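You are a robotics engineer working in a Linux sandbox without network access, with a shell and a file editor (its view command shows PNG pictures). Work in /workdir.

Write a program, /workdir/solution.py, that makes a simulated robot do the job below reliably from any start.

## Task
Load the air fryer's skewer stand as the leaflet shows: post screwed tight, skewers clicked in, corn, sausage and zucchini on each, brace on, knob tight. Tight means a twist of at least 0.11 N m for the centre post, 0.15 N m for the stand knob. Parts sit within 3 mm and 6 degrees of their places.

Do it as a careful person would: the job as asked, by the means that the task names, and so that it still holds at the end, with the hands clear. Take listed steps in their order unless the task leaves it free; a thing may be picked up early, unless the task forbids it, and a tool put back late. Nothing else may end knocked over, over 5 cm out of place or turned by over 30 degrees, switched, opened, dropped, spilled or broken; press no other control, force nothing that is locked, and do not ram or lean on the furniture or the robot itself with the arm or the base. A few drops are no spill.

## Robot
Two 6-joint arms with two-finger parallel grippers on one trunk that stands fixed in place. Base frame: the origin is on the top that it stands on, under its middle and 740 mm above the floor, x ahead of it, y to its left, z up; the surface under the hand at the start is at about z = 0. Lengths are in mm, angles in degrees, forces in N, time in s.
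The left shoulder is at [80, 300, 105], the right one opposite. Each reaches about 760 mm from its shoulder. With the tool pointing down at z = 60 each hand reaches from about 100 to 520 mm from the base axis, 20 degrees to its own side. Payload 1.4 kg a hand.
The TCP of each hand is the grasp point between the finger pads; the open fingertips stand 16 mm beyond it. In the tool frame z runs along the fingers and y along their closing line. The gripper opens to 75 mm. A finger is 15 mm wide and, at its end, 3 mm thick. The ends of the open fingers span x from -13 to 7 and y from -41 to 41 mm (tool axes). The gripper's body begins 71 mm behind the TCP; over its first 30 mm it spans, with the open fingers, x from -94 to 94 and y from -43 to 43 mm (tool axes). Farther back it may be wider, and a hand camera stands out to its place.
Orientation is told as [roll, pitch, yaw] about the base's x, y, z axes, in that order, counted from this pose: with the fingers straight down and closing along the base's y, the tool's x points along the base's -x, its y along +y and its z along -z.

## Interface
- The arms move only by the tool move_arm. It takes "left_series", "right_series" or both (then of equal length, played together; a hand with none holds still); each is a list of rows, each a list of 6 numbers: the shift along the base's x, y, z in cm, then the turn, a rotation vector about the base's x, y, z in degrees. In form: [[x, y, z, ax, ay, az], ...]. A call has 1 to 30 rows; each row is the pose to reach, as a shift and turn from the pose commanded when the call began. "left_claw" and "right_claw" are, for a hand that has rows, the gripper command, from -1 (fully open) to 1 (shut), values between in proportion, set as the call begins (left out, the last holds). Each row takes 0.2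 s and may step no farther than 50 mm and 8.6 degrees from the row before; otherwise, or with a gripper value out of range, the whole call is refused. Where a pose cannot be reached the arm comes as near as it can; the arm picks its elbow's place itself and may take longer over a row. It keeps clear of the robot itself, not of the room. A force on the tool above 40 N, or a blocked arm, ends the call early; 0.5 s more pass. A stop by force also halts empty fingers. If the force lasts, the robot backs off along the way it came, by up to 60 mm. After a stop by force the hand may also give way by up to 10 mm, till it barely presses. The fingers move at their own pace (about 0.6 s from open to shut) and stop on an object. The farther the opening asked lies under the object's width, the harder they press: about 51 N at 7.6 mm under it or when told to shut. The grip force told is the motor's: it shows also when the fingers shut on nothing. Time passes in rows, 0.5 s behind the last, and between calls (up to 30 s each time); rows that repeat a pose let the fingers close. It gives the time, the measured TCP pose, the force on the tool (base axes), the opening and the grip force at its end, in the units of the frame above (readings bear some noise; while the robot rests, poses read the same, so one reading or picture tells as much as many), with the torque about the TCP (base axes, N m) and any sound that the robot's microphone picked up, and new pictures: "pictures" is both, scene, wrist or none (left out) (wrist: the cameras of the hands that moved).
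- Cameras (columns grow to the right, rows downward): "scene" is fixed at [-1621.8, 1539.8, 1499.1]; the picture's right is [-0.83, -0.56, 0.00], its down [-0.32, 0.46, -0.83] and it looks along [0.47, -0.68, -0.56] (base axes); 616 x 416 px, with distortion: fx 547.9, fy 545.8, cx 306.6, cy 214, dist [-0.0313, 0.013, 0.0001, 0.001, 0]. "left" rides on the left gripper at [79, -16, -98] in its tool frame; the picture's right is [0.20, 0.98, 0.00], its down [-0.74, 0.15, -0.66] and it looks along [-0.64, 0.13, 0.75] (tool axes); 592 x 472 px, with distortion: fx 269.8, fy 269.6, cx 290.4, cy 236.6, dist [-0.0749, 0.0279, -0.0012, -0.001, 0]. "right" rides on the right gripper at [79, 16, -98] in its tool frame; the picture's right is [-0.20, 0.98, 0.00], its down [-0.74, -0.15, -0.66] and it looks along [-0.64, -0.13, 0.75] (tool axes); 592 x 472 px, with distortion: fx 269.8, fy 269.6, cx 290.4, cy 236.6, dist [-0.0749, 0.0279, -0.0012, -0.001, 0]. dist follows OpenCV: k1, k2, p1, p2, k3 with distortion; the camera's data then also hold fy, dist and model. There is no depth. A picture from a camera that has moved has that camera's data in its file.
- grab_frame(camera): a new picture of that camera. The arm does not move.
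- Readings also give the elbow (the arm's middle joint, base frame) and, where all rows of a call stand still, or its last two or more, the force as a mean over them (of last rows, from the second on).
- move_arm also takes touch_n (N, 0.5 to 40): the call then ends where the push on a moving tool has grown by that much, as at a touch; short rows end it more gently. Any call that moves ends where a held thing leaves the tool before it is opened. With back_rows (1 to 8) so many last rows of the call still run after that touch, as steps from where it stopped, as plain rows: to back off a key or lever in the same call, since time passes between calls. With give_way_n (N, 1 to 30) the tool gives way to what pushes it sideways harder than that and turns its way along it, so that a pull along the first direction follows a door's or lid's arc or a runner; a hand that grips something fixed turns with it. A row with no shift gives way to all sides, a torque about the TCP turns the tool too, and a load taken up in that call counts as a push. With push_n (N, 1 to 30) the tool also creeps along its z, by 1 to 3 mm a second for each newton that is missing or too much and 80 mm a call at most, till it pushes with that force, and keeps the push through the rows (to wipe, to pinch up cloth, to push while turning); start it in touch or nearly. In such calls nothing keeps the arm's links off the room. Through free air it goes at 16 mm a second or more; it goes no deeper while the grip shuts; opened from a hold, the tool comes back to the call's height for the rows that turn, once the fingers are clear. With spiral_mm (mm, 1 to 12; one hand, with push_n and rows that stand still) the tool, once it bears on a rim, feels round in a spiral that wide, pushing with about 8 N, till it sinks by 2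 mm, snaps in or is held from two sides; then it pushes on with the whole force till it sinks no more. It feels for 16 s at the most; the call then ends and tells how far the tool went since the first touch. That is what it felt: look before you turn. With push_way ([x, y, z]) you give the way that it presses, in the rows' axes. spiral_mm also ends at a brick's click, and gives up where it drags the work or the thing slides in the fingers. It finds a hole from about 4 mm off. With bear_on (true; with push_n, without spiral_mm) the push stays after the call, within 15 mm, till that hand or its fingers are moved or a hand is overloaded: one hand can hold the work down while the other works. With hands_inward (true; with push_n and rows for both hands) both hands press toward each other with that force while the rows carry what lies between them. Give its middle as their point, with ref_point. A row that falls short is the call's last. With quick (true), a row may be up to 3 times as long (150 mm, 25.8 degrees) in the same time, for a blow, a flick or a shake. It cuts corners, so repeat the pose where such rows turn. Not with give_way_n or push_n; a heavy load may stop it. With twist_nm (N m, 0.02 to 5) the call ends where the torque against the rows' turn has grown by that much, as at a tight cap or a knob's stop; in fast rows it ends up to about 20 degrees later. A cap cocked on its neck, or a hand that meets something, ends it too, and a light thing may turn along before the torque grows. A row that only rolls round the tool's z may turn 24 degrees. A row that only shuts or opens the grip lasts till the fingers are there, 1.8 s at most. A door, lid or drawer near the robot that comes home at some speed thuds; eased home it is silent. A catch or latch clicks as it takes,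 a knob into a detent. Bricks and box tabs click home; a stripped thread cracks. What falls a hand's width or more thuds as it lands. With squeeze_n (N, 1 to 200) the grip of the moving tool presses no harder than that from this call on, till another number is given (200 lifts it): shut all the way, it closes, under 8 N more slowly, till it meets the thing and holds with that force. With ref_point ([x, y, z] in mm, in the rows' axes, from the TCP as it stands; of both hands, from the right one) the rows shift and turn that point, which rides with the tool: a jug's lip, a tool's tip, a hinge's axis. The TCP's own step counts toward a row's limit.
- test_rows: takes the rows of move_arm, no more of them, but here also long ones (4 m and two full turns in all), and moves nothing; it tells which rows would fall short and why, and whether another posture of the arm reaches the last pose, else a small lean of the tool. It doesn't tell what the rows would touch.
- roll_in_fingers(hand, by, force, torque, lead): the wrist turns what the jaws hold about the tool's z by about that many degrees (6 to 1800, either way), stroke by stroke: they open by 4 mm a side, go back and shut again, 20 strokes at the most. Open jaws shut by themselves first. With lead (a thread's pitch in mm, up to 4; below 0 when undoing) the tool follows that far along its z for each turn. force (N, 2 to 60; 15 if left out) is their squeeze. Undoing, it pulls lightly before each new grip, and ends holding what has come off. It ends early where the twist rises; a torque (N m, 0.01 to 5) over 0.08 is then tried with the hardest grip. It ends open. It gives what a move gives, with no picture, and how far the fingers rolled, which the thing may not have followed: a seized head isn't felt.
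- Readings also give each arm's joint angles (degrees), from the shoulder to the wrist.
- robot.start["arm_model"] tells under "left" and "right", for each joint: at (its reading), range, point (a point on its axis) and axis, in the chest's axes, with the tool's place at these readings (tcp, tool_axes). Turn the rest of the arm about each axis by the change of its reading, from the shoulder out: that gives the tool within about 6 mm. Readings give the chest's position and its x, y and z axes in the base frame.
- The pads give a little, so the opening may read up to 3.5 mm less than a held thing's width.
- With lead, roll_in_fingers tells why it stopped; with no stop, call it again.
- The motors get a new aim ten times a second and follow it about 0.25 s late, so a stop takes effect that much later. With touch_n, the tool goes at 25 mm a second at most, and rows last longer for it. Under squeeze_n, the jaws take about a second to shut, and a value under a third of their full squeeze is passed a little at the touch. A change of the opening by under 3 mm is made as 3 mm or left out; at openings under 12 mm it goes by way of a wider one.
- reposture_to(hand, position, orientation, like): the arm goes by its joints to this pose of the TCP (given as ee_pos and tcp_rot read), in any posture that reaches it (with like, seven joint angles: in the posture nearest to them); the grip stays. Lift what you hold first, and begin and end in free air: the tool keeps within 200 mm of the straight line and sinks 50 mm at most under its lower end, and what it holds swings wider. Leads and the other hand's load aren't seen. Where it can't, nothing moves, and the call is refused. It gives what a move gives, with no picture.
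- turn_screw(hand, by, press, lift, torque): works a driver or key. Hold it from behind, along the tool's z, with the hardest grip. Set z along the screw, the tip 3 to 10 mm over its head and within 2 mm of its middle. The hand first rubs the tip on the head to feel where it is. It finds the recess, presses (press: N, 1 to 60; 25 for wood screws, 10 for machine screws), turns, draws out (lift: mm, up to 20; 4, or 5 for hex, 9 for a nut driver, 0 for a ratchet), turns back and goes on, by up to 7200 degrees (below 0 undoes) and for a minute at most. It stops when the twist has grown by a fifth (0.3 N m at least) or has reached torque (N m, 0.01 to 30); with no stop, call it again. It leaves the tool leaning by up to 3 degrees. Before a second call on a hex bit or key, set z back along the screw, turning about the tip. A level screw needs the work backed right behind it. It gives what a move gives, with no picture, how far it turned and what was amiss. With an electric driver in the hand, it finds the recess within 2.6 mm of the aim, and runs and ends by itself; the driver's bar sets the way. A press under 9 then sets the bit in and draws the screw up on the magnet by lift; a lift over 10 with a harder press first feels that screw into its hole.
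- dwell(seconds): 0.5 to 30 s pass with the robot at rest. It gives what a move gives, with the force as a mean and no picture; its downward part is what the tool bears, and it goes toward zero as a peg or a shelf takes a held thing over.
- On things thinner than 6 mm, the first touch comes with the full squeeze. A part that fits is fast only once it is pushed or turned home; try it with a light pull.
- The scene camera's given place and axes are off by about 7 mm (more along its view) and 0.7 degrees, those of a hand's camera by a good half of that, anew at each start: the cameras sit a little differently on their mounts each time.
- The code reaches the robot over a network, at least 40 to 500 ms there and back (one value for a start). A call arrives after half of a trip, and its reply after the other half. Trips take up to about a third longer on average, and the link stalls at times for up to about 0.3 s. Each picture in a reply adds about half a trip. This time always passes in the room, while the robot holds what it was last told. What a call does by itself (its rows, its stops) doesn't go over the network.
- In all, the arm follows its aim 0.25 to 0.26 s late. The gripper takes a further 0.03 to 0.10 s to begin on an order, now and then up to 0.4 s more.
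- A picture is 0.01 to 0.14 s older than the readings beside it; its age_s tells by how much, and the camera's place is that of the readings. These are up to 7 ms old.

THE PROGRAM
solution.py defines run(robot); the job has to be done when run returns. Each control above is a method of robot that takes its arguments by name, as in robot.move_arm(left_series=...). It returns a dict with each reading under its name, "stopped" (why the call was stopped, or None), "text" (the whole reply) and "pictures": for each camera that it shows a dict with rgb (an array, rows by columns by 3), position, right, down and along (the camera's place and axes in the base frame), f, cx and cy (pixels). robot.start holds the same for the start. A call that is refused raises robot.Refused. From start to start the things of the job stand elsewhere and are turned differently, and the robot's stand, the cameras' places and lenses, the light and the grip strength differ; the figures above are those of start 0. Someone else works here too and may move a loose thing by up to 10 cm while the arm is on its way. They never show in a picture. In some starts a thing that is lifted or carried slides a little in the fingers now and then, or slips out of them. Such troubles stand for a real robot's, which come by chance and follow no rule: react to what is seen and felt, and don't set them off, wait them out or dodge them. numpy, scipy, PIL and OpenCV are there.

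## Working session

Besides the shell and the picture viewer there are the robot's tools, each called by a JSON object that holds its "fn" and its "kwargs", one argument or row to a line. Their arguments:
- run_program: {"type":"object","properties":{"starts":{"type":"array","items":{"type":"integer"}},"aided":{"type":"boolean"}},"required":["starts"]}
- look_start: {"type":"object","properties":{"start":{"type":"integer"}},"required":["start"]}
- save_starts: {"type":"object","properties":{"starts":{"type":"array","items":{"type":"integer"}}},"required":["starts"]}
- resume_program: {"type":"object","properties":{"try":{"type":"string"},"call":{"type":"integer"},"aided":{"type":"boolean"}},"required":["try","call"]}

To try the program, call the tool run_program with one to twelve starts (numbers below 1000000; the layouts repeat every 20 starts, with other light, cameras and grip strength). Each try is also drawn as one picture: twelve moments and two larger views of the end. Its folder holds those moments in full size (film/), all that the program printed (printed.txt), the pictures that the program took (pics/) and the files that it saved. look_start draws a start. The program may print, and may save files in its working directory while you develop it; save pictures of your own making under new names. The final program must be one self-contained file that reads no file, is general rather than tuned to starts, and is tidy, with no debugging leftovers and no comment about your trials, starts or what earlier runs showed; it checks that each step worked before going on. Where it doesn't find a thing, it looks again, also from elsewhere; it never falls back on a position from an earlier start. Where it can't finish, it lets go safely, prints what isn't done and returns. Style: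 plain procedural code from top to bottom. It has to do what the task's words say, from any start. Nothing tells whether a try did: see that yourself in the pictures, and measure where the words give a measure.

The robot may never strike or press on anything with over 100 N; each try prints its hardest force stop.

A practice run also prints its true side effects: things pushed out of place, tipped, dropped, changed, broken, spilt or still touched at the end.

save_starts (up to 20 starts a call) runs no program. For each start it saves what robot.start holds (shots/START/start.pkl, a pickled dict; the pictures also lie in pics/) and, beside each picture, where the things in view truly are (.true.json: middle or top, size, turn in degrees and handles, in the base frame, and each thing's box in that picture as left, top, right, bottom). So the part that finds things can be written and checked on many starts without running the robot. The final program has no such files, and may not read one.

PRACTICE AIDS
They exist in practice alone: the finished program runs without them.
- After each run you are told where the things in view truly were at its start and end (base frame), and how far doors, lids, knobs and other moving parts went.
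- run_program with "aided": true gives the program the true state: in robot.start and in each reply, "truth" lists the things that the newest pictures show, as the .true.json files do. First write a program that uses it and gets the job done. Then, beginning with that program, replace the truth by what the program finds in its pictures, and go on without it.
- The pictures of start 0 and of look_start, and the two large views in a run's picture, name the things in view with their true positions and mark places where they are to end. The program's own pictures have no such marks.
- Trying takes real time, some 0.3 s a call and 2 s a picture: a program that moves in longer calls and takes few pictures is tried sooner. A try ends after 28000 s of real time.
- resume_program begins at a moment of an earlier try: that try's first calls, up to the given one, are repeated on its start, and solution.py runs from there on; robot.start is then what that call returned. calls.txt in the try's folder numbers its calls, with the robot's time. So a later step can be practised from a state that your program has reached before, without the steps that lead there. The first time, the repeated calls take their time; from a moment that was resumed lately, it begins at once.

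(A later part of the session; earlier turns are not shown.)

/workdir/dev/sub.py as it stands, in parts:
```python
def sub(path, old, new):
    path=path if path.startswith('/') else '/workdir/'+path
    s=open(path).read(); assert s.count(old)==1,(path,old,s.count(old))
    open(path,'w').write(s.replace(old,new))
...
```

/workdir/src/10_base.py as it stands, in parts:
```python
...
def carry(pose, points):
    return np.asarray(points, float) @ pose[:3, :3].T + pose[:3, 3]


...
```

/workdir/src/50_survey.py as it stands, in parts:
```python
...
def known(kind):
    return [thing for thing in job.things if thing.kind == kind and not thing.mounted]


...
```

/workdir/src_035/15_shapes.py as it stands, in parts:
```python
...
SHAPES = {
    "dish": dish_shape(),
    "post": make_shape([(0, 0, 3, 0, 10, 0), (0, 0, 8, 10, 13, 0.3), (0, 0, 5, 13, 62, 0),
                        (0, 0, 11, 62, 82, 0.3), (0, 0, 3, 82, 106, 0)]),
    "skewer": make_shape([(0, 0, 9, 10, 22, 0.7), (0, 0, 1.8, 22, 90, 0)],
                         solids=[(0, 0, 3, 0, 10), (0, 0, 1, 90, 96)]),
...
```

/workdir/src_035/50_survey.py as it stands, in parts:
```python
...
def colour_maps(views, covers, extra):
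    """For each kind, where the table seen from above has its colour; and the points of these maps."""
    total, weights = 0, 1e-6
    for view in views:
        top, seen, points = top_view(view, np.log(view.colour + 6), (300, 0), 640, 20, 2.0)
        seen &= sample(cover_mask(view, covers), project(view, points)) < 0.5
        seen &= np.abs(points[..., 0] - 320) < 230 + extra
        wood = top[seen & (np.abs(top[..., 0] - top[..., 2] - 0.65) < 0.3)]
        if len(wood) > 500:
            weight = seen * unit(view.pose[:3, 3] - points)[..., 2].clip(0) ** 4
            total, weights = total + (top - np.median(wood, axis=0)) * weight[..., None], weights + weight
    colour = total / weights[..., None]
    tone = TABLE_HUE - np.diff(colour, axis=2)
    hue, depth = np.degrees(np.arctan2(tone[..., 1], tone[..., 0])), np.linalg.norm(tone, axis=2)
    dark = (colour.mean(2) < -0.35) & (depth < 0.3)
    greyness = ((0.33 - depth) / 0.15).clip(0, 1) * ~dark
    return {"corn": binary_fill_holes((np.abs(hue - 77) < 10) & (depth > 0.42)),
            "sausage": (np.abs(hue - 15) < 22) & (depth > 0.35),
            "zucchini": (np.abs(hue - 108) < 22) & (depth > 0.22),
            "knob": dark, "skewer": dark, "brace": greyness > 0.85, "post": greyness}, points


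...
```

```bash
cd /workdir && cat src/50_survey.py
```

```text
# ---------------------------------------------------------------- finding the loose things

TABLE_HUE = np.array([0.2, 0.3])
COUNTS = {"corn": 3, "sausage": 3, "zucchini": 3, "knob": 1, "skewer": 3, "brace": 1, "post": 1}
MIDDLES = {"corn": 9, "sausage": 9, "zucchini": 9, "skewer": 16, "knob": 9, "brace": 6, "post": 72}
TONES = {"corn": (0.15, 0.66), "sausage": (0.5, 0.04), "zucchini": (-0.14, 0.35), "wood": (0.13, 0.19),
         "grey": (-0.05, -0.05), "blue": (-0.33, -0.43)}
SHADES = {"post": 0.92, "skewer": 0.4}
BOARD_TOP, BOARD_CORNER = 10.0, 12.0
PLATE = np.array([50.0, 100.0])
RACKED = ("post", "skewer")
PROPPED = {"post": [(0, 0), (14, 2), (-14, 10)], "skewer": [(0, 0), (-16, 0), (-32, 0), (16, 14), (-10, 14)]}
RACK_SLOTS = np.array([[50.0, y, 13.0] for y in (-66, -22, 22, 66)])


def cover_mask(view, clouds):
    """The parts of a picture that some clouds of points cover."""
    mask = np.zeros(view.colour.shape[:2], np.uint8)
    for cloud in clouds:
        cloud = cloud[unit(cloud - view.pose[:3, 3]) @ view.pose[:3, 2] > 0.4]
        if len(cloud) > 2:
            cv2.fillConvexPoly(mask, cv2.convexHull(np.round(project(view, cloud)).astype(np.int32)), 1)
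    return cv2.dilate(mask, np.ones((5, 5), np.uint8)).astype(np.float32)


def colour_maps(views, covers, extra):
    """For each kind, where the table seen from above has its colour; and the points of these maps."""
    total, weights = 0, 1e-6
    for view in views:
        top, seen, points = top_view(view, np.log(view.colour + 6), (300, 0), 640, 20, 2.0)
        seen &= sample(cover_mask(view, covers), project(view, points)) < 0.5
        seen &= np.abs(points[..., 0] - 320) < 230 + extra
        wood = top[seen & (np.abs(top[..., 0] - top[..., 2] - 0.65) < 0.3)]
        if len(wood) > 500:
            weight = seen * unit(view.pose[:3, 3] - points)[..., 2].clip(0) ** 4
            total, weights = total + (top - np.median(wood, axis=0)) * weight[..., None], weights + weight
    colour = total / weights[..., None]
    tone = TABLE_HUE - np.diff(colour, axis=2)
    hue, depth = np.degrees(np.arctan2(tone[..., 1], tone[..., 0])), np.linalg.norm(tone, axis=2)
    dark, bright = (colour.mean(2) < -0.35) & (depth < 0.3), colour.mean(2) > 0.4
    greyness = ((0.33 - depth) / 0.15).clip(0, 1) * ~dark
    return {"corn": binary_fill_holes((np.abs(hue - 77) < 10) & (depth > 0.42)),
            "sausage": (np.abs(hue - 15) < 22) & (depth > 0.35),
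            "zucchini": (np.abs(hue - 108) < 22) & (depth > 0.22),
            "knob": dark, "skewer": dark, "brace": greyness > 0.85, "post": greyness * ~bright}, points


def right_colour(views, thing, others):
    """Whether a piece of food or a fallen rod's thick part has its own colour, next to the gripper's grey."""
    if thing.kind not in FOODS and not fallen(thing):
        return True
    x, y, radius, low, high, _ = max(SHAPES[thing.kind].drums, key=lambda drum: drum[2])
    points = carry(thing.pose, skin(x, y, 0.85 * radius, low + 1.4, high - 1.4))
    colours = [np.full((1, 3), 3.0)]
    for view in views:
        pixels = project(view, points)[None]
        seen = in_picture(view, pixels) & (sample(hand_mask(view), pixels) < 0.5)
        for other in others:
            seen &= ~behind_thing(view.pose[:3, 3], points, other, 1.0)
        grey = view.colour[cv2.erode(hand_mask(view), np.ones((25, 25))) > 0.5].mean(0)
        colours.append((sample(view.colour, pixels)[seen] + 6) / grey)
    colours = np.log(np.vstack(colours))
    tone = np.median(-np.diff(colours, axis=1), axis=0)
    name = min(TONES, key=lambda name: np.linalg.norm(tone - TONES[name]))
    return name == "grey" and np.percentile(colours, 10) < SHADES[thing.kind] if fallen(thing) else name == thing.kind


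def blobs(mask, points, radius, count):
    """The middles of the clearest patches of about some radius that are not yet accounted for."""
    mask = cv2.morphologyEx(mask.astype(np.float32), cv2.MORPH_TOPHAT, np.ones((35, 35)))
    for thing in job.things:
        if thing.kind in (*COUNTS, "dish"):
            for x, y, _ in (carry(thing.pose, SHAPES[thing.kind].edges[:, :3]) - points[0, 0]) / 2:
                cv2.circle(mask, (round(x), round(y)), 4, 0, -1)
    score = cv2.GaussianBlur(mask, (0, 0), radius / 3.5) - 0.8 * cv2.GaussianBlur(mask, (0, 0), radius)
    spots = []
    while len(spots) < count and score.max() > 0.2:
        spots.append(points[np.unravel_index(score.argmax(), score.shape)] * [1, 1, 0])
        score[np.linalg.norm(points[..., :2] - spots[-1][:2], axis=2) < 25] = 0
    return spots


def best_views(views, place, count=4):
    def worth(view):
        pixels = project(view, place + ring(8) * 25)[None]
        ray = view.pose[:3, 3] - place
        seen = (in_picture(view, pixels) & (sample(hand_mask(view), pixels) < 0.5)).mean()
        return seen * ray[2] / (ray @ ray) * (unit(ray) @ view.pose[:3, 2] < -0.5)

    views = sorted(views, key=worth)[-count:]
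    return [view for view in views if worth(view) >= 0.3 * worth(views[-1])]


def off_board(place):
    """How far a place lies outside the nearest board's rounded edge, and which way is out."""
    ways = [np.array([900.0, 0, 0])]
    for board in known("vegetable board") + known("skewer board"):
        local = carry(inverse(board.pose), place)
        excess = (np.abs(local) - SHAPES[board.kind].slabs[0][1] + BOARD_CORNER).clip(1e-3)
        ways.append(board.pose[:3, :3] @ (np.sign(local) * excess * [1, 1, 0]))
    way = min(ways, key=np.linalg.norm)
    return np.linalg.norm(way) - BOARD_CORNER, unit(way)


def rack_slots():
    return [slot for board in known("skewer board") for slot in carry(board.pose, RACK_SLOTS)]


def off_dish(place):
    return np.linalg.norm((place - job.dish.pose[:3, 3])[:2]) - SHAPES["dish"].radius


def in_dish(thing):
    return off_dish(middle_of(thing)[:3, 3]) < SHAPES[thing.kind].radius


def ground_at(place):
    return BOARD_TOP if off_board(place)[0] < 0 else DISH_FLOOR * (off_dish(place) < -5)


def lowest_point(thing):
    return min(cloud_of([thing]), key=lambda point: point[2])


def resting_poses(kind, spot):
    """The ways in which a thing may rest with its middle at a spot: standing, perched on something, or lying.

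    Each is its manner, its pose, and the least and the greatest distance off the board at which it is possible.
    """
    radius, middle = SHAPES[kind].radius, MIDDLES[kind]
    distance, outward = off_board(spot)
    ground, anywhere = ground_at(spot), (-np.inf, np.inf)

    def placed(height, axes):
        return frame([*spot[:2], height], axes) @ frame(-middle * UP)

    def leaning(base, tilt, way):
        height = radius * np.sin(np.radians(tilt)) + middle * np.cos(np.radians(tilt))
        return placed(base + height, turn(tilt * cross(UP, way)))

    if kind == "brace":
        return [("standing", placed(ground + middle, turn(heading * UP)), *anywhere) for heading in range(0, 120, 6)]
    if kind in RACKED:
        foot = [*spot[:2], RACK_SLOTS[0, 2]]
        standing = [(frame(foot), *anywhere)]
        perched = [frame(foot, turn(tilt * way)) for tilt in (11, 22) for way in ring(tilt // 2 + 3)]
    else:
        standing = [(leaning(BOARD_TOP, 0, outward), -np.inf, 0), (leaning(ground, 0, outward), radius, np.inf)]
        for tilt in range(12, 40, 4):
            sine, cosine = np.sin(np.radians(tilt)), np.cos(np.radians(tilt))
            overhang = (BOARD_TOP / sine - radius) * cosine + middle * sine
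            if BOARD_TOP / sine < 2.2 * radius:
                standing.append((leaning(0, tilt, outward), overhang, overhang))
        perched = [leaning(SOCKET_TOP - 1 if off_dish(spot) < radius else ground + FOOD_HEIGHT, 0, outward)]
        perched += [leaning(ground, tilt, way) for tilt in (18, 32, 46) for way in ring(12)]
    headings = range(0, 180, 20) if kind in FOODS else range(0, 360, 20 if kind == "knob" else 10)
    flat = [placed(ground + radius + rest, turn(heading * UP) @ turn([0, pitch, 0]) @ lying(kind))
            for heading in headings for pitch, rest in PROPPED.get(kind, [(0, 0)])]
    return ([("standing", pose, least, most) for pose, least, most in standing if least - 10 < distance < most + 10]
            + [("perched", pose, *anywhere) for pose in perched] + [("lying", pose, *anywhere) for pose in flat])


def lying(kind):
    return turn([0, {"post": 87, "skewer": 96}.get(kind, 90), 0])


def middle_of(thing):
    return thing.pose @ frame(MIDDLES.get(thing.kind, 0) * UP)


def distance_to(thing, place):
    return np.linalg.norm(middle_of(thing)[:3, 3] - place)


def fallen(thing):
    return thing.kind in RACKED and lean(thing.pose) > 40


def turned_like(thing, pose):
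    """Of the poses that look the same as the thing's, the one nearest to a given pose."""
    headings = range(0, 360, 120 if thing.kind == "brace" else 1)
    return max((stepped(thing.pose, [0, 0, 0, 0, 0, heading]) for heading in headings),
               key=lambda alike: np.trace(alike[:3, :3].T @ pose[:3, :3]))


def along_edges(rod):
    """The share of a rod's length that runs along the edges of the dish, the boards and the leaflet."""
    flats = [thing for thing in job.things if thing.kind not in COUNTS]
    edges = np.vstack([carry(thing.pose, SHAPES[thing.kind].edges[:, :3]) for thing in flats])
    shaft = carry(rod.pose, line(20 * UP, 90 * UP, spacing=7)[:, :3])
    return np.mean(np.linalg.norm((shaft[:, None] - edges)[..., :2], axis=2).min(1) < 8)


def doubt(thing):
    """What is taken off the match of a thing that rests in an unusual manner."""
    place = (middle_of(thing) if fallen(thing) else thing.pose)[:3, 3]
    off_rack = np.linalg.norm((rack_slots() - place)[:, :2], axis=1).min()
    if fallen(thing):
        return 0.1 * (off_rack < 10) + 0.4 * max(along_edges(thing) - 0.5, 0)
    unusual = thing.manner == "lying" or thing.manner == "perched" and not in_dish(thing)
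    misplaced = off_rack > 18 if thing.kind in RACKED else off_rack < 18 and thing.kind == "knob"
    return 0.06 * unusual + 0.15 * misplaced


def refined(views, rough, others, sway):
    """A better match near a thing's pose: turned and shifted on its ground, and tipped by up to sway."""
    thing, turns = make_thing(rough.kind, rough.pose, rough.manner), grid(sway, sway, 8 * (sway == 0), step=4)
    search(views, [thing], grid(4, 4, 0.7 * sway, step=2), turns, 1.5, others, frame(middle_of(thing)[:3, 3]))
    spread = np.array([3, 3, 0.01, 0.01, 0.01, 3]) + sway / np.array([np.inf, np.inf, 4, 3, 3, np.inf])
    fit(views, [thing], spread, frame(middle_of(thing)[:3, 3]), others=others)
    thing.pose = turned_like(thing, rough.pose)
    thing.score = slide(views, thing, 4, 1, others) - doubt(thing)
    return thing


def try_poses(views, kind, spot, reach, step, others, like=None):
    """Things of a kind in all resting poses, or those like one thing's, each at its best within reach of a spot."""
    trials = [make_thing(kind, frame(spot))]
    for manner, pose, least, most in resting_poses(kind, spot):
        if like is None or manner == like.manner and np.trace(pose[:3, :3].T @ like.pose[:3, :3]) > 2.4:
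            thing = make_thing(kind, pose, manner)
            if like:
                thing.pose = shifted(pose, (spot - middle_of(thing)[:3, 3]) * [1, 1, 0])
            thing.score = slide(views, thing, reach, step, others) - doubt(thing)
            distance = off_board(middle_of(thing)[:3, 3])[0]
            thing.score -= 0.005 * max(0, least - distance - 1, distance - most - 1) ** 1.5
            trials.append(thing)
    return sorted(trials, key=lambda thing: -thing.score)


def locate(views, kind, spot, reach, others):
    """The thing of some kind that best explains the pictures within reach of a spot."""
    views, others = best_views(views, spot), [other for other in others if distance_to(other, spot) < 150]
    rough, finalists = try_poses(views, kind, spot, reach, 3, others), []
    for first in {thing.manner: thing for thing in rough[::-1]}.values():
        if first.score > rough[0].score - 0.12:
            thing = try_poses(views, kind, middle_of(first)[:3, 3], 5, 1, others, first)[0]
            if kind == "brace" or lean(thing.pose) > 3 or thing.manner == "perched" or in_dish(thing):
                level = refined(views, thing, others, 0)
                tipped = refined(views, level, others, 12)
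                sunk = ground_at(lowest_point(tipped)) - lowest_point(tipped)[2]
                thing = tipped if tipped.score > level.score + 0.03 and sunk < 4 else level
            finalists.append(thing)
    best = max(finalists, key=lambda thing: thing.score)
    best.score *= right_colour(views, best, others)
    return best


def find_flat(views, kind, spots, reach):
    """Notes the board or the leaflet where it best matches the pictures within reach of some spots."""
    trials = [make_thing(kind, frame(spot)) for spot in spots]
    trials.sort(key=lambda thing: -search(views, [thing], grid(reach, reach, 0, step=5), grid(0, 0, 16, step=4), 3.0))
    for thing in trials[:5]:
        search(views, [thing], grid(8, 8, 0, step=2), grid(0, 0, 3, step=1), 1.5)
        fit(views, [thing], [4, 4, 0.1, 0.01, 0.01, 2])
        thing.score = match(views, [thing], np.zeros((1, 3)), 2.0)[0]
    best = max(trials, key=lambda thing: thing.score)
    if best.score > 0.2 or not known(kind):
        job.things = [other for other in job.things if other.kind != kind] + [best]


def known(kind):
    return [thing for thing in job.things if thing.kind == kind and not thing.mounted]


def find_loose(views, kind, spots, mask, points):
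    """Notes as many things of a kind as are still to be mounted, from the spots that match best in shape and colour."""
    wanted = COUNTS[kind] - sum(thing.kind == kind for thing in job.things)
    found, others = [], [thing for thing in job.things if thing.kind in (*COUNTS, "dish")]
    for spot in spots:
        if sum(thing.score > 0.5 for thing in found) < wanted:
            thing = locate(views, kind, spot, 60 if kind == "brace" else 12, job.things)
            inside = np.linalg.norm(points[..., :2] - middle_of(thing)[:2, 3], axis=2) < min(SHAPES[kind].radius, 13)
            thing.score *= min(0.5 + mask[inside].sum() / (inside.sum() + 1), 1)
            log("found", kind, round(thing.score, 2), middle_of(thing)[:3, 3], round(lean(thing.pose)))
            found = sorted(found + [thing], key=lambda thing: -thing.score)
            found = [thing for k, thing in enumerate(found) if has_room(thing, found[:k] + others)]
    found.sort(key=lambda thing: -thing.score - 0.15 * (thing.score > 0.3 and thing.manner == "standing"))
    job.things += [thing for thing in found if thing.score > (0.19 if kind == "post" else 0.25)][:wanted]


def has_room(thing, others):
    """Whether a thing's place is clear of some others and of the plates that the arms stand on."""
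    middle = middle_of(thing)[:3, 3]
    return (all(distance_to(other, middle) > (20 if fallen(thing) else 15) for other in others)
            and all(np.any(np.abs(middle - arm.points[0])[:2] > PLATE + 10) for arm in job.arms))


def read_table(views, extra=0):
    """Notes the leaflet, the boards and all loose things that the pictures show."""
    find_flat(views, "leaflet", [450, 0, 0] + grid(0, 180, 0, step=90), 50)
    for arm, kind in ((job.right, "vegetable board"), (job.left, "skewer board")):
        spots = [300, arm.sign * 260, 0] + grid(90, 90, 0, step=90)
        find_flat([view for view in views if view.arm is arm], kind, spots, 50)
    covers = [cloud_of([thing]) for thing in job.things if thing.kind in (*COUNTS, "leaflet")]
    covers += [grid(*PLATE, 0, step=50) + arm.points[0] * [1, 1, 0] for arm in job.arms]
    maps, points = colour_maps(views, covers, extra)
    for kind in COUNTS:
        spots = {"post": rack_slots()[:1], "skewer": rack_slots()[1:]}.get(kind, [])
        spots += [middle_of(thing)[:3, 3] for thing in job.last_seen if thing.kind == kind]
        spots += blobs(maps[kind], points, 12 if kind == "brace" else SHAPES[kind].radius, 14)
        find_loose(views, kind, [spot * [1, 1, 0] for spot in spots], maps[kind], points)
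        racked = [thing.pose[:3, 3] for thing in known("skewer") if not fallen(thing)]
        if kind == "skewer" and len(racked) == 3:
            find_flat(views, "skewer board", [np.mean(racked, axis=0) - RACK_SLOTS[2]], 15)
    note("survey", views, job.things)


def forget_loose():
    """Strikes the loose things from the notes; their places remain as the first ones to look at."""
    job.last_seen = [thing for thing in job.things if not thing.mounted and thing.kind in (*COUNTS, "unseen")]
    job.things = [thing for thing in job.things if thing not in job.last_seen]


def survey(extra=0):
    """Looks the table over with both hands, some extra way beyond the boards; gives the pictures."""
    views = []
    for arm in job.arms[::-1]:
        park(other_arm(arm))
        middle = np.array([290, job.dish.pose[1, 3] + arm.sign * 260, 15])
        views += scan(arm, middle + grid(175 + extra, 250 + extra, 0, step=25), 7 + extra // 25)
    job.things = [thing for thing in job.things if thing.kind != "unseen"]
    read_table(views, extra)
    return views
```

```bash
cd /workdir && cat dev/w4.py dev/v4.py dev/sub.py build.sh && sed -n 1,221p src/10_base.py
```

```text
exec(open('/workdir/dev/w1.py').read().split("if __name__")[0])
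def last_seen(run,call):
    cks=[f for f in sorted(glob.glob(f'/workdir/runs/{run}/ck_*recover*')) if int(os.path.basename(f)[3:7])<=call]
    st=pickle.load(open(cks[-1],'rb'))[0]
    return [t for t in st['things'] if not t.mounted and t.kind in COUNTS]
sel=[int(a) for a in sys.argv[1:]] or range(len(CASES))
for k in sel:
    r,c=CASES[k]
    S,T=survey_views(r,c); job.last_seen=last_seen(r,c); LOG.clear(); t0=time.time()
    read_table(S); out=[]
    for t in T:
        if t.kind in RACKED and t.tilt>8:
            cen=lambda o: carry(o.pose,[0,0,SHAPES[o.kind].height/2])
            cand=known(t.kind); o=min(cand,key=lambda o:np.linalg.norm(cen(o)-t.centre)) if cand else None
            if o is None or np.linalg.norm(cen(o)-t.centre)>20: out.append(f'MISS {t.kind} {t.centre.round()} have {[(middle_of(o)[:3,3].round(),round(float(o.score),2)) for o in cand]}')
            else: out.append(f'{t.kind} {o.score:.2f} err {(cen(o)-t.centre).round()} lean {lean(o.pose):.0f}/{t.tilt}')
            rej=sorted([a for a in LOG if a[0]=='found' and a[1]==t.kind and not any(np.linalg.norm(a[3]-middle_of(o)[:3,3])<16 for o in known(a[1]))],key=lambda a:-a[2])[:2]
            out.append('rej '+str([(float(a[2]),a[3].round(),a[4]) for a in rej]).replace('array',''))
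    out+=['FALSE '+o.kind+str(middle_of(o)[:3,3].round())+f'{o.score:.2f}' for o in job.things if o.kind in RACKED and not o.mounted and not any(t.kind==o.kind and np.linalg.norm(carry(o.pose,[0,0,SHAPES[o.kind].height/2])-t.centre)<20 for t in T)]
    print(k,r[-3:],c,round(time.time()-t0),*out,flush=True)
exec(open('/workdir/dev/lib.py').read())
LOG=[]
def log(*a): LOG.append(a)
verbose='-v' in sys.argv
for s in [int(a) for a in sys.argv[1:] if a!='-v']:
    V=load(RUNS[s]);T=truths(V);S=[v for v in V if v.tag=='scan'];t0=time.time();LOG.clear()
    job.plinths = [grid(40, 100, 0, step=20) + arm.points[0] * [1, 1, 0] for arm in job.arms]
    read_table(S);out=[];errs=[]
    for t in T:
        if t.kind not in COUNTS: continue
        c=t.centre-(turn([0,0,t.yaw])@[13,0,0] if t.kind=='brace' else 0)
        C=[(np.linalg.norm((carry(o.pose,[0,0,SHAPES[o.kind].height/2])-c)[:2]),o) for o in known(t.kind)]
        if not C or min(C,key=lambda x:x[0])[0]>24: out.append(f'MISS {t.kind} {t.centre.round()}');continue
        d,o=min(C,key=lambda x:x[0]);dz=(carry(o.pose,[0,0,SHAPES[o.kind].height/2])-c)[2];errs.append([d,dz])
        if abs(lean(o.pose)-t.tilt)>4 or abs(dz)>4: out.append(f'{t.kind} lean {lean(o.pose):.0f}/{t.tilt} dz {dz:.0f}')
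    acc=[o for o in job.things if o.kind in COUNTS];rej=[a for a in LOG if not any(np.linalg.norm(a[3]-middle_of(o)[:3,3])<10 for o in known(a[1]))]
    print(s,round(time.time()-t0),'n',len(acc),'min',[(o.kind,round(float(o.score),2)) for o in sorted(acc,key=lambda o:o.score)[:3]],'rej',[(a[1],float(a[2]),a[4]) for a in sorted(rej,key=lambda a:-a[2])[:2]],np.abs(errs).max(0).round(1),out,flush=True)
    if verbose:
        for a in LOG: print('  ',*a)
import resource;print('mem',resource.getrusage(resource.RUSAGE_SELF).ru_maxrss//1024)
def sub(path, old, new):
    path=path if path.startswith('/') else '/workdir/'+path
    s=open(path).read(); assert s.count(old)==1,(path,old,s.count(old))
    open(path,'w').write(s.replace(old,new))
def between(path, a, b, new):
    path=path if path.startswith('/') else '/workdir/'+path
    s=open(path).read(); i=s.index(a); j=s.index(b,i+1) if b else len(s)
    open(path,'w').write(s[:i]+new+s[j:])
#!/bin/bash
cd /workdir
if [ -n "$1" ]; then
  cat src/*.py dev/hook.py > solution.py; for f in "$@"; do cat dev/$f.py >> solution.py; done
else
  cat src/*.py | grep -vE '^\s*(log|note)\(' > solution.py
fi
python3 -m py_compile solution.py && wc -l solution.py
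"""Loads the air fryer's skewer stand: post, skewers, corn, sausage, zucchini, brace, knob.

Lengths are in mm, angles in degrees, forces in N. A pose is a 4 x 4 matrix. A thing's own frame
has its origin in the middle of its underside and z along its axis.
"""
from contextlib import suppress
from functools import lru_cache
from itertools import count as counter, product
from types import SimpleNamespace as Record

import cv2
import numpy as np
from numpy.linalg import inv as inverse
from scipy.ndimage import binary_fill_holes, grey_dilation
from scipy.optimize import least_squares
from scipy.spatial import ConvexHull
from scipy.spatial.transform import Rotation

UP = np.array([0.0, 0.0, 1.0])
TOOL_DOWN = np.diag([-1.0, 1.0, -1.0])
JOINTS = [0, 1, 3, 4, 5, 6]
JOINT_FRICTION = np.array([0.27, 0.62, 0.52, 0.40, 0.38, 0.42])
JOINT_STIFFNESS = np.array([80.0, 80.0, 80.0, 10.0, 10.0, 10.0])
WIGGLE = JOINT_FRICTION * [1, 1, -1, 1, 1, 1]
LEAST_BEND = 6.0
PARKED = np.array([-35.0, -25, 95, 80, 90, 0])
FULL_OPENING = 75.0
NUMBERS = counter()

job = Record()


class Setback(Exception):
    """A step did not work out."""


def expect(condition, trouble):
    if not condition:
        raise Setback(trouble)


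# ---------------------------------------------------------------- poses

def turn(vector):
    return cv2.Rodrigues(np.radians(np.array(vector, float)))[0]


def turn_of(axes):
    return Rotation.from_matrix(axes).as_rotvec(degrees=True)


def frame(place=(0, 0, 0), axes=np.eye(3)):
    pose = np.eye(4)
    pose[:3, :3], pose[:3, 3] = axes, place
    return pose


def carry(pose, points):
    return np.asarray(points, float) @ pose[:3, :3].T + pose[:3, 3]


def shifted(pose, shift):
    return frame(pose[:3, 3] + shift, pose[:3, :3])


def stepped(pose, step):
    """The pose shifted and turned by six numbers given in its own axes."""
    return pose @ frame(step[:3], turn(step[3:]))


def step_between(start, end):
    change = inverse(start) @ end
    return np.r_[change[:3, 3], turn_of(change[:3, :3])]


def unit(vector):
    return vector / np.maximum(np.linalg.norm(vector, axis=-1, keepdims=True), 1e-9)


def cross(a, b):
    return np.array([a[1] * b[2] - a[2] * b[1], a[2] * b[0] - a[0] * b[2], a[0] * b[1] - a[1] * b[0]])


def angle_about(axis, start, end):
    return np.degrees(np.arctan2(axis @ cross(start, end), start @ end - (axis @ start) * (axis @ end)))


def lean(pose):
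    return np.degrees(np.arccos(np.clip(pose[2, 2], -1, 1)))


def heading_of(pose):
    return np.degrees(np.arctan2(pose[1, 0] - pose[0, 1], pose[0, 0] + pose[1, 1]))


def ring(count):
    angles = np.arange(count) * 2 * np.pi / count
    return np.c_[np.cos(angles), np.sin(angles), np.zeros(count)]


def tool_axes(heading, tilt):
    """Fingers pointing down, tilted forward by tilt towards the heading."""
    return turn([0, 0, heading]) @ turn([0, -tilt, 0]) @ TOOL_DOWN


# ---------------------------------------------------------------- arm kinematics

def make_arm(side):
    start = job.robot.start
    model = start["arm_model"][side]
    chest = np.array(start["chest position"])
    arm = Record(side=side, sign=1 if side == "left" else -1)
    arm.held, arm.grip, arm.source, arm.direct, arm.sway = None, None, None, True, 0.0
    arm.offset, arm.base, arm.sightings = np.zeros(6), frame(), []
    arm.at = np.array(model["at"])[JOINTS]
    arm.limits = np.array(model["range"])[JOINTS]
    arm.axes = unit(np.array(model["axis"])[JOINTS])
    arm.points = np.array(model["point"])[JOINTS] + chest
    arm.limits[2, 0] = arm.at[2] - angle_about(arm.axes[1], *np.diff(arm.points[1:4], axis=0)) + LEAST_BEND
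    arm.home = frame(model["tcp"] + chest, Rotation.from_matrix(np.transpose(model["tool_axes"])).as_matrix())
    arm.wrist = arm.points[5] + arm.axes[5] * (arm.axes[5] @ (arm.points[4] - arm.points[5]))
    arm.command = read_pose(arm)
    picture = start["pictures"][side]
    camera_axes = Rotation.from_matrix(np.transpose([picture[k] for k in ("right", "down", "along")]))
    arm.mount = inverse(read_pose(arm)) @ frame(picture["position"], camera_axes.as_matrix())
    return arm


def links(arm, angles):
    """How each link has moved from the model's posture."""
    moved, chain = np.eye(4), []
    for axis, point, change in zip(arm.axes, arm.points, angles - arm.at):
        rotation = turn(axis * change)
        moved = moved @ frame(point - rotation @ point, rotation)
        chain.append(moved)
    return chain


def forward(arm, angles):
    return links(arm, angles)[-1] @ arm.home


def true_pose(arm, angles):
    """Where the tool truly is at some joint readings, going by the calibration."""
    return arm.base @ forward(arm, angles + arm.offset)


def joint_angles(arm, pose):
    """The elbow-up joint angles for a tool pose; beyond the arm's length, the elbow is straight."""
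    axes, points = arm.axes, arm.points
    moved = pose @ inverse(arm.home)
    wrist = carry(moved, arm.wrist)
    swing = angle_about(axes[0], arm.wrist - points[0], wrist - points[0])
    back = turn(-swing * axes[0])
    wrist, rotation = back @ (wrist - points[0]) + points[0], back @ moved[:3, :3]
    pitch = angle_about(axes[1], cross(axes[1], axes[5]), cross(axes[1], rotation @ axes[5]))
    rotation = turn(-pitch * axes[1]) @ rotation
    bend = angle_about(axes[4], axes[5], rotation @ axes[5])
    roll = angle_about(axes[5], axes[4], turn(-bend * axes[4]) @ rotation @ axes[4])
    span = wrist + turn(pitch * axes[1]) @ (points[3] - arm.wrist) - points[1]
    upper, fore = points[2] - points[1], points[3] - points[2]
    cosine = (span @ span - upper @ upper - fore @ fore) / (2 * np.sqrt((upper @ upper) * (fore @ fore)))
    elbow = np.degrees(np.arccos(np.clip(cosine, -1, 1))) - angle_about(axes[1], upper, fore)
    shoulder = angle_about(axes[1], upper + turn(elbow * axes[1]) @ fore, span)
    return arm.at + [swing, shoulder, elbow, (pitch - shoulder - elbow + 180) % 360 - 180, bend, roll]


def joint_room(arm, angles):
    return min((angles - arm.limits[:, 0]).min(), (arm.limits[:, 1] - angles).min())


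def wrist_reach(arm, angles):
    """How far the wrist is from the arm's first axis; right over it, the arm may swing round."""
    return np.hypot(*(carry(links(arm, angles)[-1], arm.wrist) - arm.points[0])[:2])


def solve(arm, pose, room=3.0):
    """The joint readings that truly bring the tool to a pose, or None if out of reach."""
    angles = joint_angles(arm, inverse(arm.base) @ pose)
    if min(joint_room(arm, angles - arm.offset), angles[2] - arm.limits[2, 0]) < room:
        return None
    return angles - arm.offset


def posture_for(arm, pose):
    angles = solve(arm, pose, 0.5)
    expect(angles is not None, f"the {arm.side} arm cannot reach that far")
    return angles


def read_pose(arm):
    rotation = Rotation.from_euler("xyz", job.reply[arm.side + "_tcp_rot"], degrees=True)
    return frame(job.reply[arm.side + "_ee_pos"], rotation.as_matrix() @ TOOL_DOWN)


def read_angles(arm):
    return joint_angles(arm, read_pose(arm))


def tool_pose(arm):
    return true_pose(arm, read_angles(arm))


def other_arm(arm):
    return job.right if arm is job.left else job.left


def bearing(arm, place):
    return np.degrees(np.arctan2(*(place - arm.points[0])[1::-1]))


def opening(arm):
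    return job.reply[arm.side + "_gripper_width"]


def deflection(arm, angles, force, point):
    """How far the soft joints must be commanded ahead for the tool to exert a force at a point."""
    chain = [arm.base @ link for link in links(arm, angles + arm.offset)]
    torques = [(link[:3, :3] @ axis) @ cross(point - carry(link, origin), force) / 1000
               for link, axis, origin in zip(chain, arm.axes, arm.points)]
    return np.degrees(torques / JOINT_STIFFNESS)
```

```bash
cd /workdir && cat src/15_shapes.py src/20_move.py
```

```text
# ---------------------------------------------------------------- shapes of the things

ANY, BRIGHT, BLUE = 0, 1, 2
TINTS = np.array([[0.0, 0.0, 0.0], [0.6, 0.6, 0.52], [-0.68, -0.04, 0.73]])
DISH_FLOOR, SOCKET_TOP = 6.0, 18.0
SPOKES = 52.0 * ring(3)
FOOD_HEIGHT = 18.0
FOODS = ("corn", "sausage", "zucchini")


def circle(x, y, radius, z, tint=ANY):
    """An edge as rows of point, tangent and tint: the colour that grows to its right (or fades, if negative)."""
    outward = ring(int(10 + 1.3 * radius))
    return np.c_[outward * radius + [x, y, z], np.cross(UP, outward), np.full(len(outward), tint)]


def line(start, end, tint=ANY, spacing=3.0):
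    start, end = np.array(start, float), np.array(end, float)
    count = max(2, int(np.linalg.norm(end - start) / spacing))
    points = np.linspace(start, end, count + 2)[1:-1]
    return np.c_[points, np.tile(unit(end - start), (count, 1)), np.full(count, tint)]


def skin(x, y, radius, low, high):
    """Points on the wall and the ends of an upright cylinder."""
    wall = ring(int(4 + radius)) * radius
    layers = [wall + [x, y, z] for z in np.linspace(low, high, 2 + int((high - low) / 6))]
    return np.vstack(layers + [wall[::2] * 0.5 + [x, y, z] for z in (low, high)])


def make_shape(drums, edges=(), solids=(), cloud=None, slabs=()):
    """Drums (x, y, radius, low, high, bevel) show their rims and sides; solids only stand in the way."""
    cores = [(x, y, radius - bevel, low + bevel, high - bevel) for x, y, radius, low, high, bevel in drums]
    rims = [circle(x, y, radius, z) for x, y, radius, low, high in cores for z in (low, high) if radius > 2.5]
    cloud = np.vstack([skin(*solid[:5]) for solid in [*drums, *solids]]) if cloud is None else cloud
    return Record(drums=drums, edges=np.vstack(rims + list(edges)), solids=cores + list(solids), cloud=cloud,
                  slabs=slabs, height=cloud[:, 2].max(), radius=np.hypot(cloud[:, 0], cloud[:, 1]).max())


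def dish_shape():
    sockets = np.vstack([SPOKES, [0, 0, 0]])
    edges = [circle(0, 0, 90, 15.5, -BLUE)] + [circle(x, y, 11.1, SOCKET_TOP, -BRIGHT) for x, y, _ in sockets]
    solids = [(x, y, 11, 0, SOCKET_TOP) for x, y, _ in sockets]
    rim = [ring(94) * 89 + z * UP for z in (8, 15.5)]
    floor = ([0, 0, DISH_FLOOR / 2], [62, 62, DISH_FLOOR / 2])
    return make_shape([], edges, solids, np.vstack([skin(*solid) for solid in solids] + rim), [floor])


def brace_shape():
    drums = [(0, 0, 13, 0, 12, 0.3)] + [(x, y, 9, 0, 5, 0.3) for x, y, _ in SPOKES]
    edges = [circle(0, 0, 3.5, 12)] + [circle(x, y, 3, 5) for x, y, _ in SPOKES]
    for outward in ring(3):
        for side in (-1, 1):
            edges.append(line(*[outward * r + side * 5.5 * cross(UP, outward) + 3 * UP for r in (13, 44)]))
    return make_shape(drums, edges, [(x, y, 5, 0, 3) for r in (18, 28, 38) for x, y, _ in ring(3) * r])


def food_shape(radius):
    return make_shape([(0, 0, radius, 0, FOOD_HEIGHT, 0.7)], [circle(0, 0, 3.5, FOOD_HEIGHT)])


def leaflet_shape():
    corners = np.array([[0, 210, 0], [0, -210, 0], [96, -210, 265], [96, 210, 265]], float)
    edges = [line(a, b, -BRIGHT, 10) for a, b in zip(corners, np.roll(corners, -1, 0))]
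    rows = [*np.linspace(corners[:2], corners[:1:-1], 20), corners[:2] + [192, 0, 0]]
    return make_shape([], edges, cloud=np.vstack([np.linspace(a, b, 29) for a, b in rows]))


def board_shape(*slabs):
    """Level boards, each as its middle and half its size; the lower one is brighter than the table."""
    edges, cloud = [], []
    for k, (middle, half) in enumerate(slabs):
        corners = middle + np.array([[1, -1, 1], [1, 1, 1], [-1, 1, 1], [-1, -1, 1]]) * half
        for a, b in zip(corners, np.roll(corners, -1, 0)):
            inset = unit(b - a) * (1 if k else 14)
            edges.append(line(a + inset, b - inset, ANY if k else -BRIGHT, 6))
            cloud.append(line(a, b, spacing=5)[:, :3])
    return make_shape([], edges, cloud=np.vstack(cloud), slabs=slabs)


def finger_shape():
    """The outline of the open fingers as the hand's own camera sees it."""
    corners = np.array([[7.09, 21.96, -51.22], [7.34, 6.44, -14.61], [7, 1.89, 12.5], [7, -0.89, 11.64],
                        [-4.31, -0.8, 12.12], [-23.74, -0.33, -10], [-60.25, 2.4, -50]]) + [0, FULL_OPENING / 2, 0]
    sides = [corners, corners[::-1] * [1, -1, 1]]
    return make_shape([], [line(a, b, BRIGHT, 2.5) for side in sides for a, b in zip(side, side[1:])], cloud=corners)


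SHAPES = {
    "dish": dish_shape(),
    "post": make_shape([(0, 0, 3, 0, 10, 0), (0, 0, 8, 10, 13, 0.3), (0, 0, 5, 13, 62, 0),
                        (0, 0, 11, 62, 82, 0.3), (0, 0, 3, 82, 106, 0)]),
    "skewer": make_shape([(0, 0, 9, 10, 22, 0.7), (0, 0, 1.8, 22, 90, 0)],
                         solids=[(0, 0, 3, 0, 10), (0, 0, 1, 90, 96)]),
    "corn": food_shape(22),
    "sausage": food_shape(17),
    "zucchini": food_shape(20),
    "brace": brace_shape(),
    "knob": make_shape([(0, 0, 15, 0, 18, 0.7)]),
    "leaflet": leaflet_shape(),
    "vegetable board": board_shape(([0, 0, 5], [110, 115, 5])),
    "skewer board": board_shape(([0, 0, 5], [95, 100, 5]), ([50, 0, 16.5], [15, 85, 6.5])),
    "unseen": make_shape([], [circle(0, 0, 1, 0)], cloud=np.zeros((1, 3)),
                         slabs=[([0, 0, 0], [900, 900, 135]), ([1350, 0, 0], [900, 900, 900])]),
    "fingers": finger_shape(),
}


def make_thing(kind, pose, manner="standing"):
    return Record(number=next(NUMBERS), kind=kind, pose=pose, manner=manner, mounted=False, score=0.0)


def cloud_of(things):
    return np.vstack([carry(thing.pose, SHAPES[thing.kind].cloud) for thing in things] + [np.zeros((0, 3))])


FINGER_FRONT = np.array([[6.0, 3.0, 15.5], [6.0, 8.5, -10.0], [6.0, 25.0, -50.0], [6.0, 25.0, -69.0]])
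FINGER_BACK = np.array([[-7.0, 0.0, 16.0], [-24.5, 0.0, -10.0], [-50.0, 0.0, -50.0], [-94.0, 0.0, -69.0]])


def box(xs, ys, zs):
    return np.array([[x, y, z] for x in xs for y in ys for z in zs], float)


def convex(corners):
    hull = ConvexHull(corners)
    corners = hull.points[hull.vertices]
    middle = (corners.min(0) + corners.max(0)) / 2
    return Record(corners=corners, faces=np.unique(hull.equations.round(4), axis=0), middle=middle,
                  radius=np.linalg.norm(corners - middle, axis=1).max())


@lru_cache(maxsize=None)
def gripper_solids(width):
    """The fingers and the gripper's front as convex solids in the tool frame."""
    pieces = [[[x, side * (width / 2 + y), front[2]]
               for front, back in zip(FINGER_FRONT[k:k + 2], FINGER_BACK[k:k + 2])
               for x in (front[0], back[0]) for y in (0, front[1])] for side in (-1, 1) for k in range(3)]
    return [convex(corners) for corners in pieces + [box((-94, 7), (-50, 50), (-63, -102))]]


def hand_solids(arm, width):
    """The whole hand with its camera."""
    return gripper_solids(round(width)) + [convex(box((-84, -10), (-34, 34), (-102, -215))),
                                           convex(carry(arm.mount, box((-24, 24), (-24, 24), (-28, 2))))]


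def held_solids(kind, grip):
    """A thing at the pose grip in the tool frame, with room for it to slide down a little."""
    return [convex(carry(grip, np.vstack([ring(8) * radius + [x, y, z] for z in (low - 12, high)])))
            for x, y, radius, low, high in SHAPES[kind].solids]
# ---------------------------------------------------------------- moving

def call(control, **arguments):
    try:
        job.reply = getattr(job.robot, control)(**arguments)
    except job.robot.Refused as refusal:
        raise Setback(f"{control} was refused: {refusal}") from refusal
    job.heard += str(job.reply.get("heard", ""))
    return job.reply


def series(arm, postures):
    """The rows for some postures, with turns that run on past half a turn."""
    rows = [np.zeros(6)]
    for angles in postures:
        pose = forward(arm, angles)
        vector = turn_of(pose[:3, :3] @ arm.command[:3, :3].T)
        if np.linalg.norm(vector - rows[-1][3:]) > 180:
            vector -= 360 * unit(vector)
        rows.append(np.r_[(pose[:3, 3] - arm.command[:3, 3]) / 10, vector])
    return {arm.side + "_series": np.array(rows[1:]).tolist()}


def move(arm, postures, **options):
    """Commands up to 30 postures. False if the robot stopped on the way."""
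    reply = call("move_arm", **series(arm, postures), **options)
    stopped = reply["stopped"] or "out of reach" in reply["text"]
    arm.command = read_pose(arm) if stopped else forward(arm, postures[-1])
    expect("left the tool" not in reply["text"], "it slipped out of the fingers")
    return not stopped


def play(arm, postures, **options):
    """Commands any series of postures, with more in between where they lie far apart."""
    postures = [step for a, b in zip([commanded(arm), *postures], postures) for step in sweep(arm, a, b, 45, 8.2)]
    return all(move(arm, postures[first:first + 30], **options) for first in range(0, len(postures), 30))


def allowed(arm, postures, trouble="fall short"):
    """Whether the robot would let the arm through these postures without that trouble."""
    rows = series(arm, postures[:-10][::len(postures) // 20 + 1] + postures[-10:])
    try:
        return trouble not in job.robot.test_rows(**rows)["text"]
    except job.robot.Refused:
        return False


def commanded(arm):
    return joint_angles(arm, arm.command)


def sweep(arm, start, end, pace=40.0, angle=7.5):
    """Postures from one to another, no more than a pace and an angle apart at the tool."""
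    count = 1
    while True:
        postures = [start + (end - start) * k / count for k in range(count + 1)]
        poses = [forward(arm, angles) for angles in postures]
        steps = np.array([step_between(a, b) for a, b in zip(poses, poses[1:])])
        excess = max(np.linalg.norm(steps[:, :3], axis=1).max() / pace,
                     np.linalg.norm(steps[:, 3:], axis=1).max() / angle)
        if excess <= 1:
            return postures[1:]
        count = max(count + 1, int(count * excess))


def wiggled(postures, first=2.0, last=2.0):
    """Adds a small to-and-fro to each joint, which keeps its friction from sticking."""
    sizes = np.linspace(first, last, len(postures))
    return [angles + WIGGLE * size * (-1) ** k for k, (angles, size) in enumerate(zip(postures, sizes))]


def fading(angles, count=12):
    return wiggled([angles] * count, 2.5, 0.9) + [angles]


def trust_reading(arm, share=0.7):
    """After settling in free air, the reading tells where the command truly lies."""
    arm.command = stepped(arm.command, share * step_between(arm.command, read_pose(arm)))


def set_opening(arm, width, squeeze=200):
    move(arm, [commanded(arm)] * 3, squeeze_n=squeeze, **{arm.side + "_claw": 1 - 2 * width / FULL_OPENING})


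def straight(arm, start, end, pace):
    """Postures that take the tool along a straight line between two poses, or None."""
    step = step_between(start, end)
    count = int(max(np.linalg.norm(step[:3]) / pace, np.linalg.norm(step[3:]) / min(pace, 5))) + 1
    postures = [solve(arm, stepped(start, step * k / count), 0.5) for k in range(1, count + 1)]
    return None if any(angles is None for angles in postures) else postures


def settle(arm, pose, within=0.6):
    """Brings the tool precisely to a nearby pose in free air."""
    goal = posture_for(arm, pose)
    for _ in range(3):
        play(arm, sweep(arm, commanded(arm), goal, 10) + fading(goal))
        trust_reading(arm)
        if np.linalg.norm(tool_pose(arm)[:3, 3] - pose[:3, 3]) < within:
            break


# ---------------------------------------------------------------- keeping clear of things

def surroundings(arm, without=()):
    """Everything that the hand must not touch: points on the things, and the boards as slabs."""
    other = other_arm(arm)
    other_hand = np.vstack([(solid.corners + solid.corners[:, None]).reshape(-1, 3) / 2
                            for solid in hand_solids(other, opening(other))])
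    things = [thing for thing in job.things if thing not in without and thing is not arm.held]
    slabs = [(inverse(thing.pose @ frame(middle)), half) for thing in things for middle, half in SHAPES[thing.kind].slabs]
    return Record(points=np.vstack([cloud_of(things), job.fixed, carry(tool_pose(other), other_hand)]), slabs=slabs)


def clearance(tool, solids, room, ease=1.0):
    """How near the hand comes to anything; gaps to the table and the boards count ease times. 60 is far."""
    corners = carry(tool, np.vstack([solid.corners for solid in solids]))
    gaps = [corners[:, 2].min()] + [(np.abs(carry(back, corners)) - half).max(1).min() for back, half in room.slabs]
    gap = min(60.0, ease * min(gaps))
    local = carry(inverse(tool), room.points)
    local = local[(local ** 2).sum(1) < 300 ** 2]
    for solid in solids:
        near = local[((local - solid.middle) ** 2).sum(1) < (solid.radius + gap) ** 2]
        if len(near):
            gap = min(gap, (near @ solid.faces[:, :3].T + solid.faces[:, 3]).max(1).min())
    return gap


def raised(arm, angles, height):
    """A posture with the tool that much higher, tilted forward if it has to be."""
    pose = shifted(true_pose(arm, angles), height * UP)
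    level = turn(arm.axes[0] * angles[0]) @ arm.axes[1]
    for tilt in range(0, 45, 5):
        higher = solve(arm, frame(pose[:3, 3], turn(-tilt * level) @ pose[:3, :3]))
        if higher is not None:
            return higher
    return angles


def route(arm, start, goal, margin):
    """Postures that lead from one to the other with room to spare, or None."""
    solids, around = hand_solids(arm, opening(arm)), surroundings(arm)
    if arm.held:
        solids += held_solids(arm.held.kind, arm.grip)

    def room(angles):
        return clearance(true_pose(arm, angles), solids, around)

    def leg(first, last, least):
        fine, postures, share = [first] + sweep(arm, first, last, 8), [], 0
        for angles in fine[1:]:
            gap = room(angles)
            if gap < least or wrist_reach(arm, angles) < 45:
                return None
            share += 8 / np.clip(gap, 8, 32)
            if share >= 1:
                postures.append(angles)
                share = 0
        return postures + [last] * 2

    if room(goal) < margin or wrist_reach(arm, goal) < 60:
        return None
    tight = min(margin, room(start) - 1.5)
    detours = [[]] + [[raised(arm, start, up), raised(arm, goal, down)]
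                      for up, down in ((30, 30), (30, 70), (70, 30), (70, 70), (120, 70), (70, 120), (130, 130))]
    detours += [[raised(arm, start, 30), raised(arm, (start + goal) / 2 + job.random.normal(0, 1, 6) * [15, 20, 20, 0, 0, 0], 60),
                 raised(arm, goal, 30)] for _ in range(25)]
    for stops in detours:
        stops, postures = [start] + stops + [goal], [start]
        for k, (first, last) in enumerate(zip(stops, stops[1:])):
            part = leg(first, last, margin if k else tight) if joint_room(arm, last) > 0 else None
            if part is None:
                break
            for angles in part:
                postures += sweep(arm, postures[-1], angles)
        else:
            return postures[1:]
    return None


def travel(arm, goal, margin=12, onward=()):
    """Moves the arm to a posture around whatever is in the way, if it can go onward from there."""
    if goal is None or onward is None:
        return False
    postures = route(arm, commanded(arm), goal, margin)
    return postures is not None and allowed(arm, [*postures, *onward]) and play(arm, postures)


def untangle(arm):
    """Has the robot itself swing an arm back that is no longer in an elbow-up, forward posture."""
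    pose = forward(arm, PARKED)
    orientation = Rotation.from_matrix(pose[:3, :3] @ TOOL_DOWN).as_euler("xyz", degrees=True)
    call("reposture_to", hand=arm.side, position=pose[:3, 3].tolist(), orientation=orientation.tolist(),
         like=np.insert(PARKED, 2, 0).tolist())
    arm.command = read_pose(arm)


def park(arm):
    """Draws the hand back to its own side, high over the table."""
    if np.abs(read_angles(arm) - np.array(job.reply[arm.side + "_joint angles"])[JOINTS]).max() > 45:
        untangle(arm)
    if np.abs(commanded(arm) - PARKED).max() > 1:
        expect(any(travel(arm, PARKED, margin) for margin in (20, 8, 2)), f"the {arm.side} hand cannot draw back")
    if arm.held is None and opening(arm) < FULL_OPENING - 3:
        set_opening(arm, FULL_OPENING)


def rise(arm, height):
    """Takes the hand straight up by that much, or as far as it gets."""
    here = tool_pose(arm)
    for height in np.arange(height, 0, -8.0):
        postures = straight(arm, here, shifted(here, height * UP), 5)
        if postures is not None:
            play(arm, postures)
            break
```

```bash
cd /workdir && python3 - <<'E'
exec(open('dev/sub.py').read())
sub('src/50_survey.py','''    dark, bright = (colour.mean(2) < -0.35) & (depth < 0.3), colour.mean(2) > 0.4
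    greyness = ((0.33 - depth) / 0.15).clip(0, 1) * ~dark
''','''    dark = (colour.mean(2) < -0.35) & (depth < 0.3)
    greyness = ((0.33 - depth) / 0.15).clip(0, 1) * ~dark
    white = known("vegetable board")[0]
    off_white = (np.abs(carry(inverse(white.pose), points)) - SHAPES[white.kind].slabs[0][1])[..., :2].max(2) > 8
''')
sub('src/50_survey.py','"post": greyness * ~bright}','"post": greyness * off_white}')
E
export OMP_NUM_THREADS=1; nproc; (python3 dev/w4.py 9 21 23 13 > /tmp/a.txt 2>&1 &  python3 dev/w4.py 28 0 3 > /tmp/b.txt 2>&1; python3 dev/v4.py 2 >> /tmp/b.txt 2>&1; wait); cat /tmp/a.txt /tmp/b.txt
```

```text
1
9 146 300 54 post 0.36 err [-3.  2.  0.] lean 87/88 rej [(0.23, ([251., 280.,  21.]), 73), (0.15, ([113., 620.,  13.]), 101)]
21 184 208 64 post 0.34 err [ 2.  1. -5.] lean 96/99 rej [(0.26, ([349., 195.,  31.]), 73), (0.11, ([ 94., 393.,  11.]), 87)]
23 185 310 66 post 0.34 err [ 3.  0. -1.] lean 87/88 rej [(0.26, ([168., 231.,  32.]), 75), (0.22, ([157., 206.,  21.]), 73)]
13 180 209 74 post 0.31 err [5. 2. 4.] lean 73/88 rej [(0.26, ([291., 189.,  21.]), 87), (0.26, ([273., 234.,  21.]), 87)]
28 187 673 64 post 0.21 err [ 8.  3. -9.] lean 87/108 rej [(0.15, ([387., 151.,  31.]), 73), (0.11, ([450., 240.,  11.]), 87)] MISS skewer [476. 243.  17.] have [] rej [(0.29, ([ 103., -398.,   23.]), 112), (0.11, ([358., 304.,  36.]), 31)]
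0 140 319 42 skewer 0.51 err [-1.  4. -0.] lean 96/96 rej [(0.0, ([330., 323.,  19.]), 96), (0.0, ([323., 359.,  33.]), 86)]
3 141 211 48 post 0.30 err [-2. -1. -0.] lean 101/103 rej [(0.17, ([243., 134.,  23.]), 101), (0.16, ([336., 172.,  31.]), 73)]
2 71 n 15 min [('skewer', 0.3), ('knob', 0.3), ('post', 0.37)] rej [('skewer', 0.54, 0), ('skewer', 0.53, 0)] [3.6 0. ] ['MISS skewer [383. 228.  61.]', 'MISS knob [420.  57.  15.]']
mem 366
```

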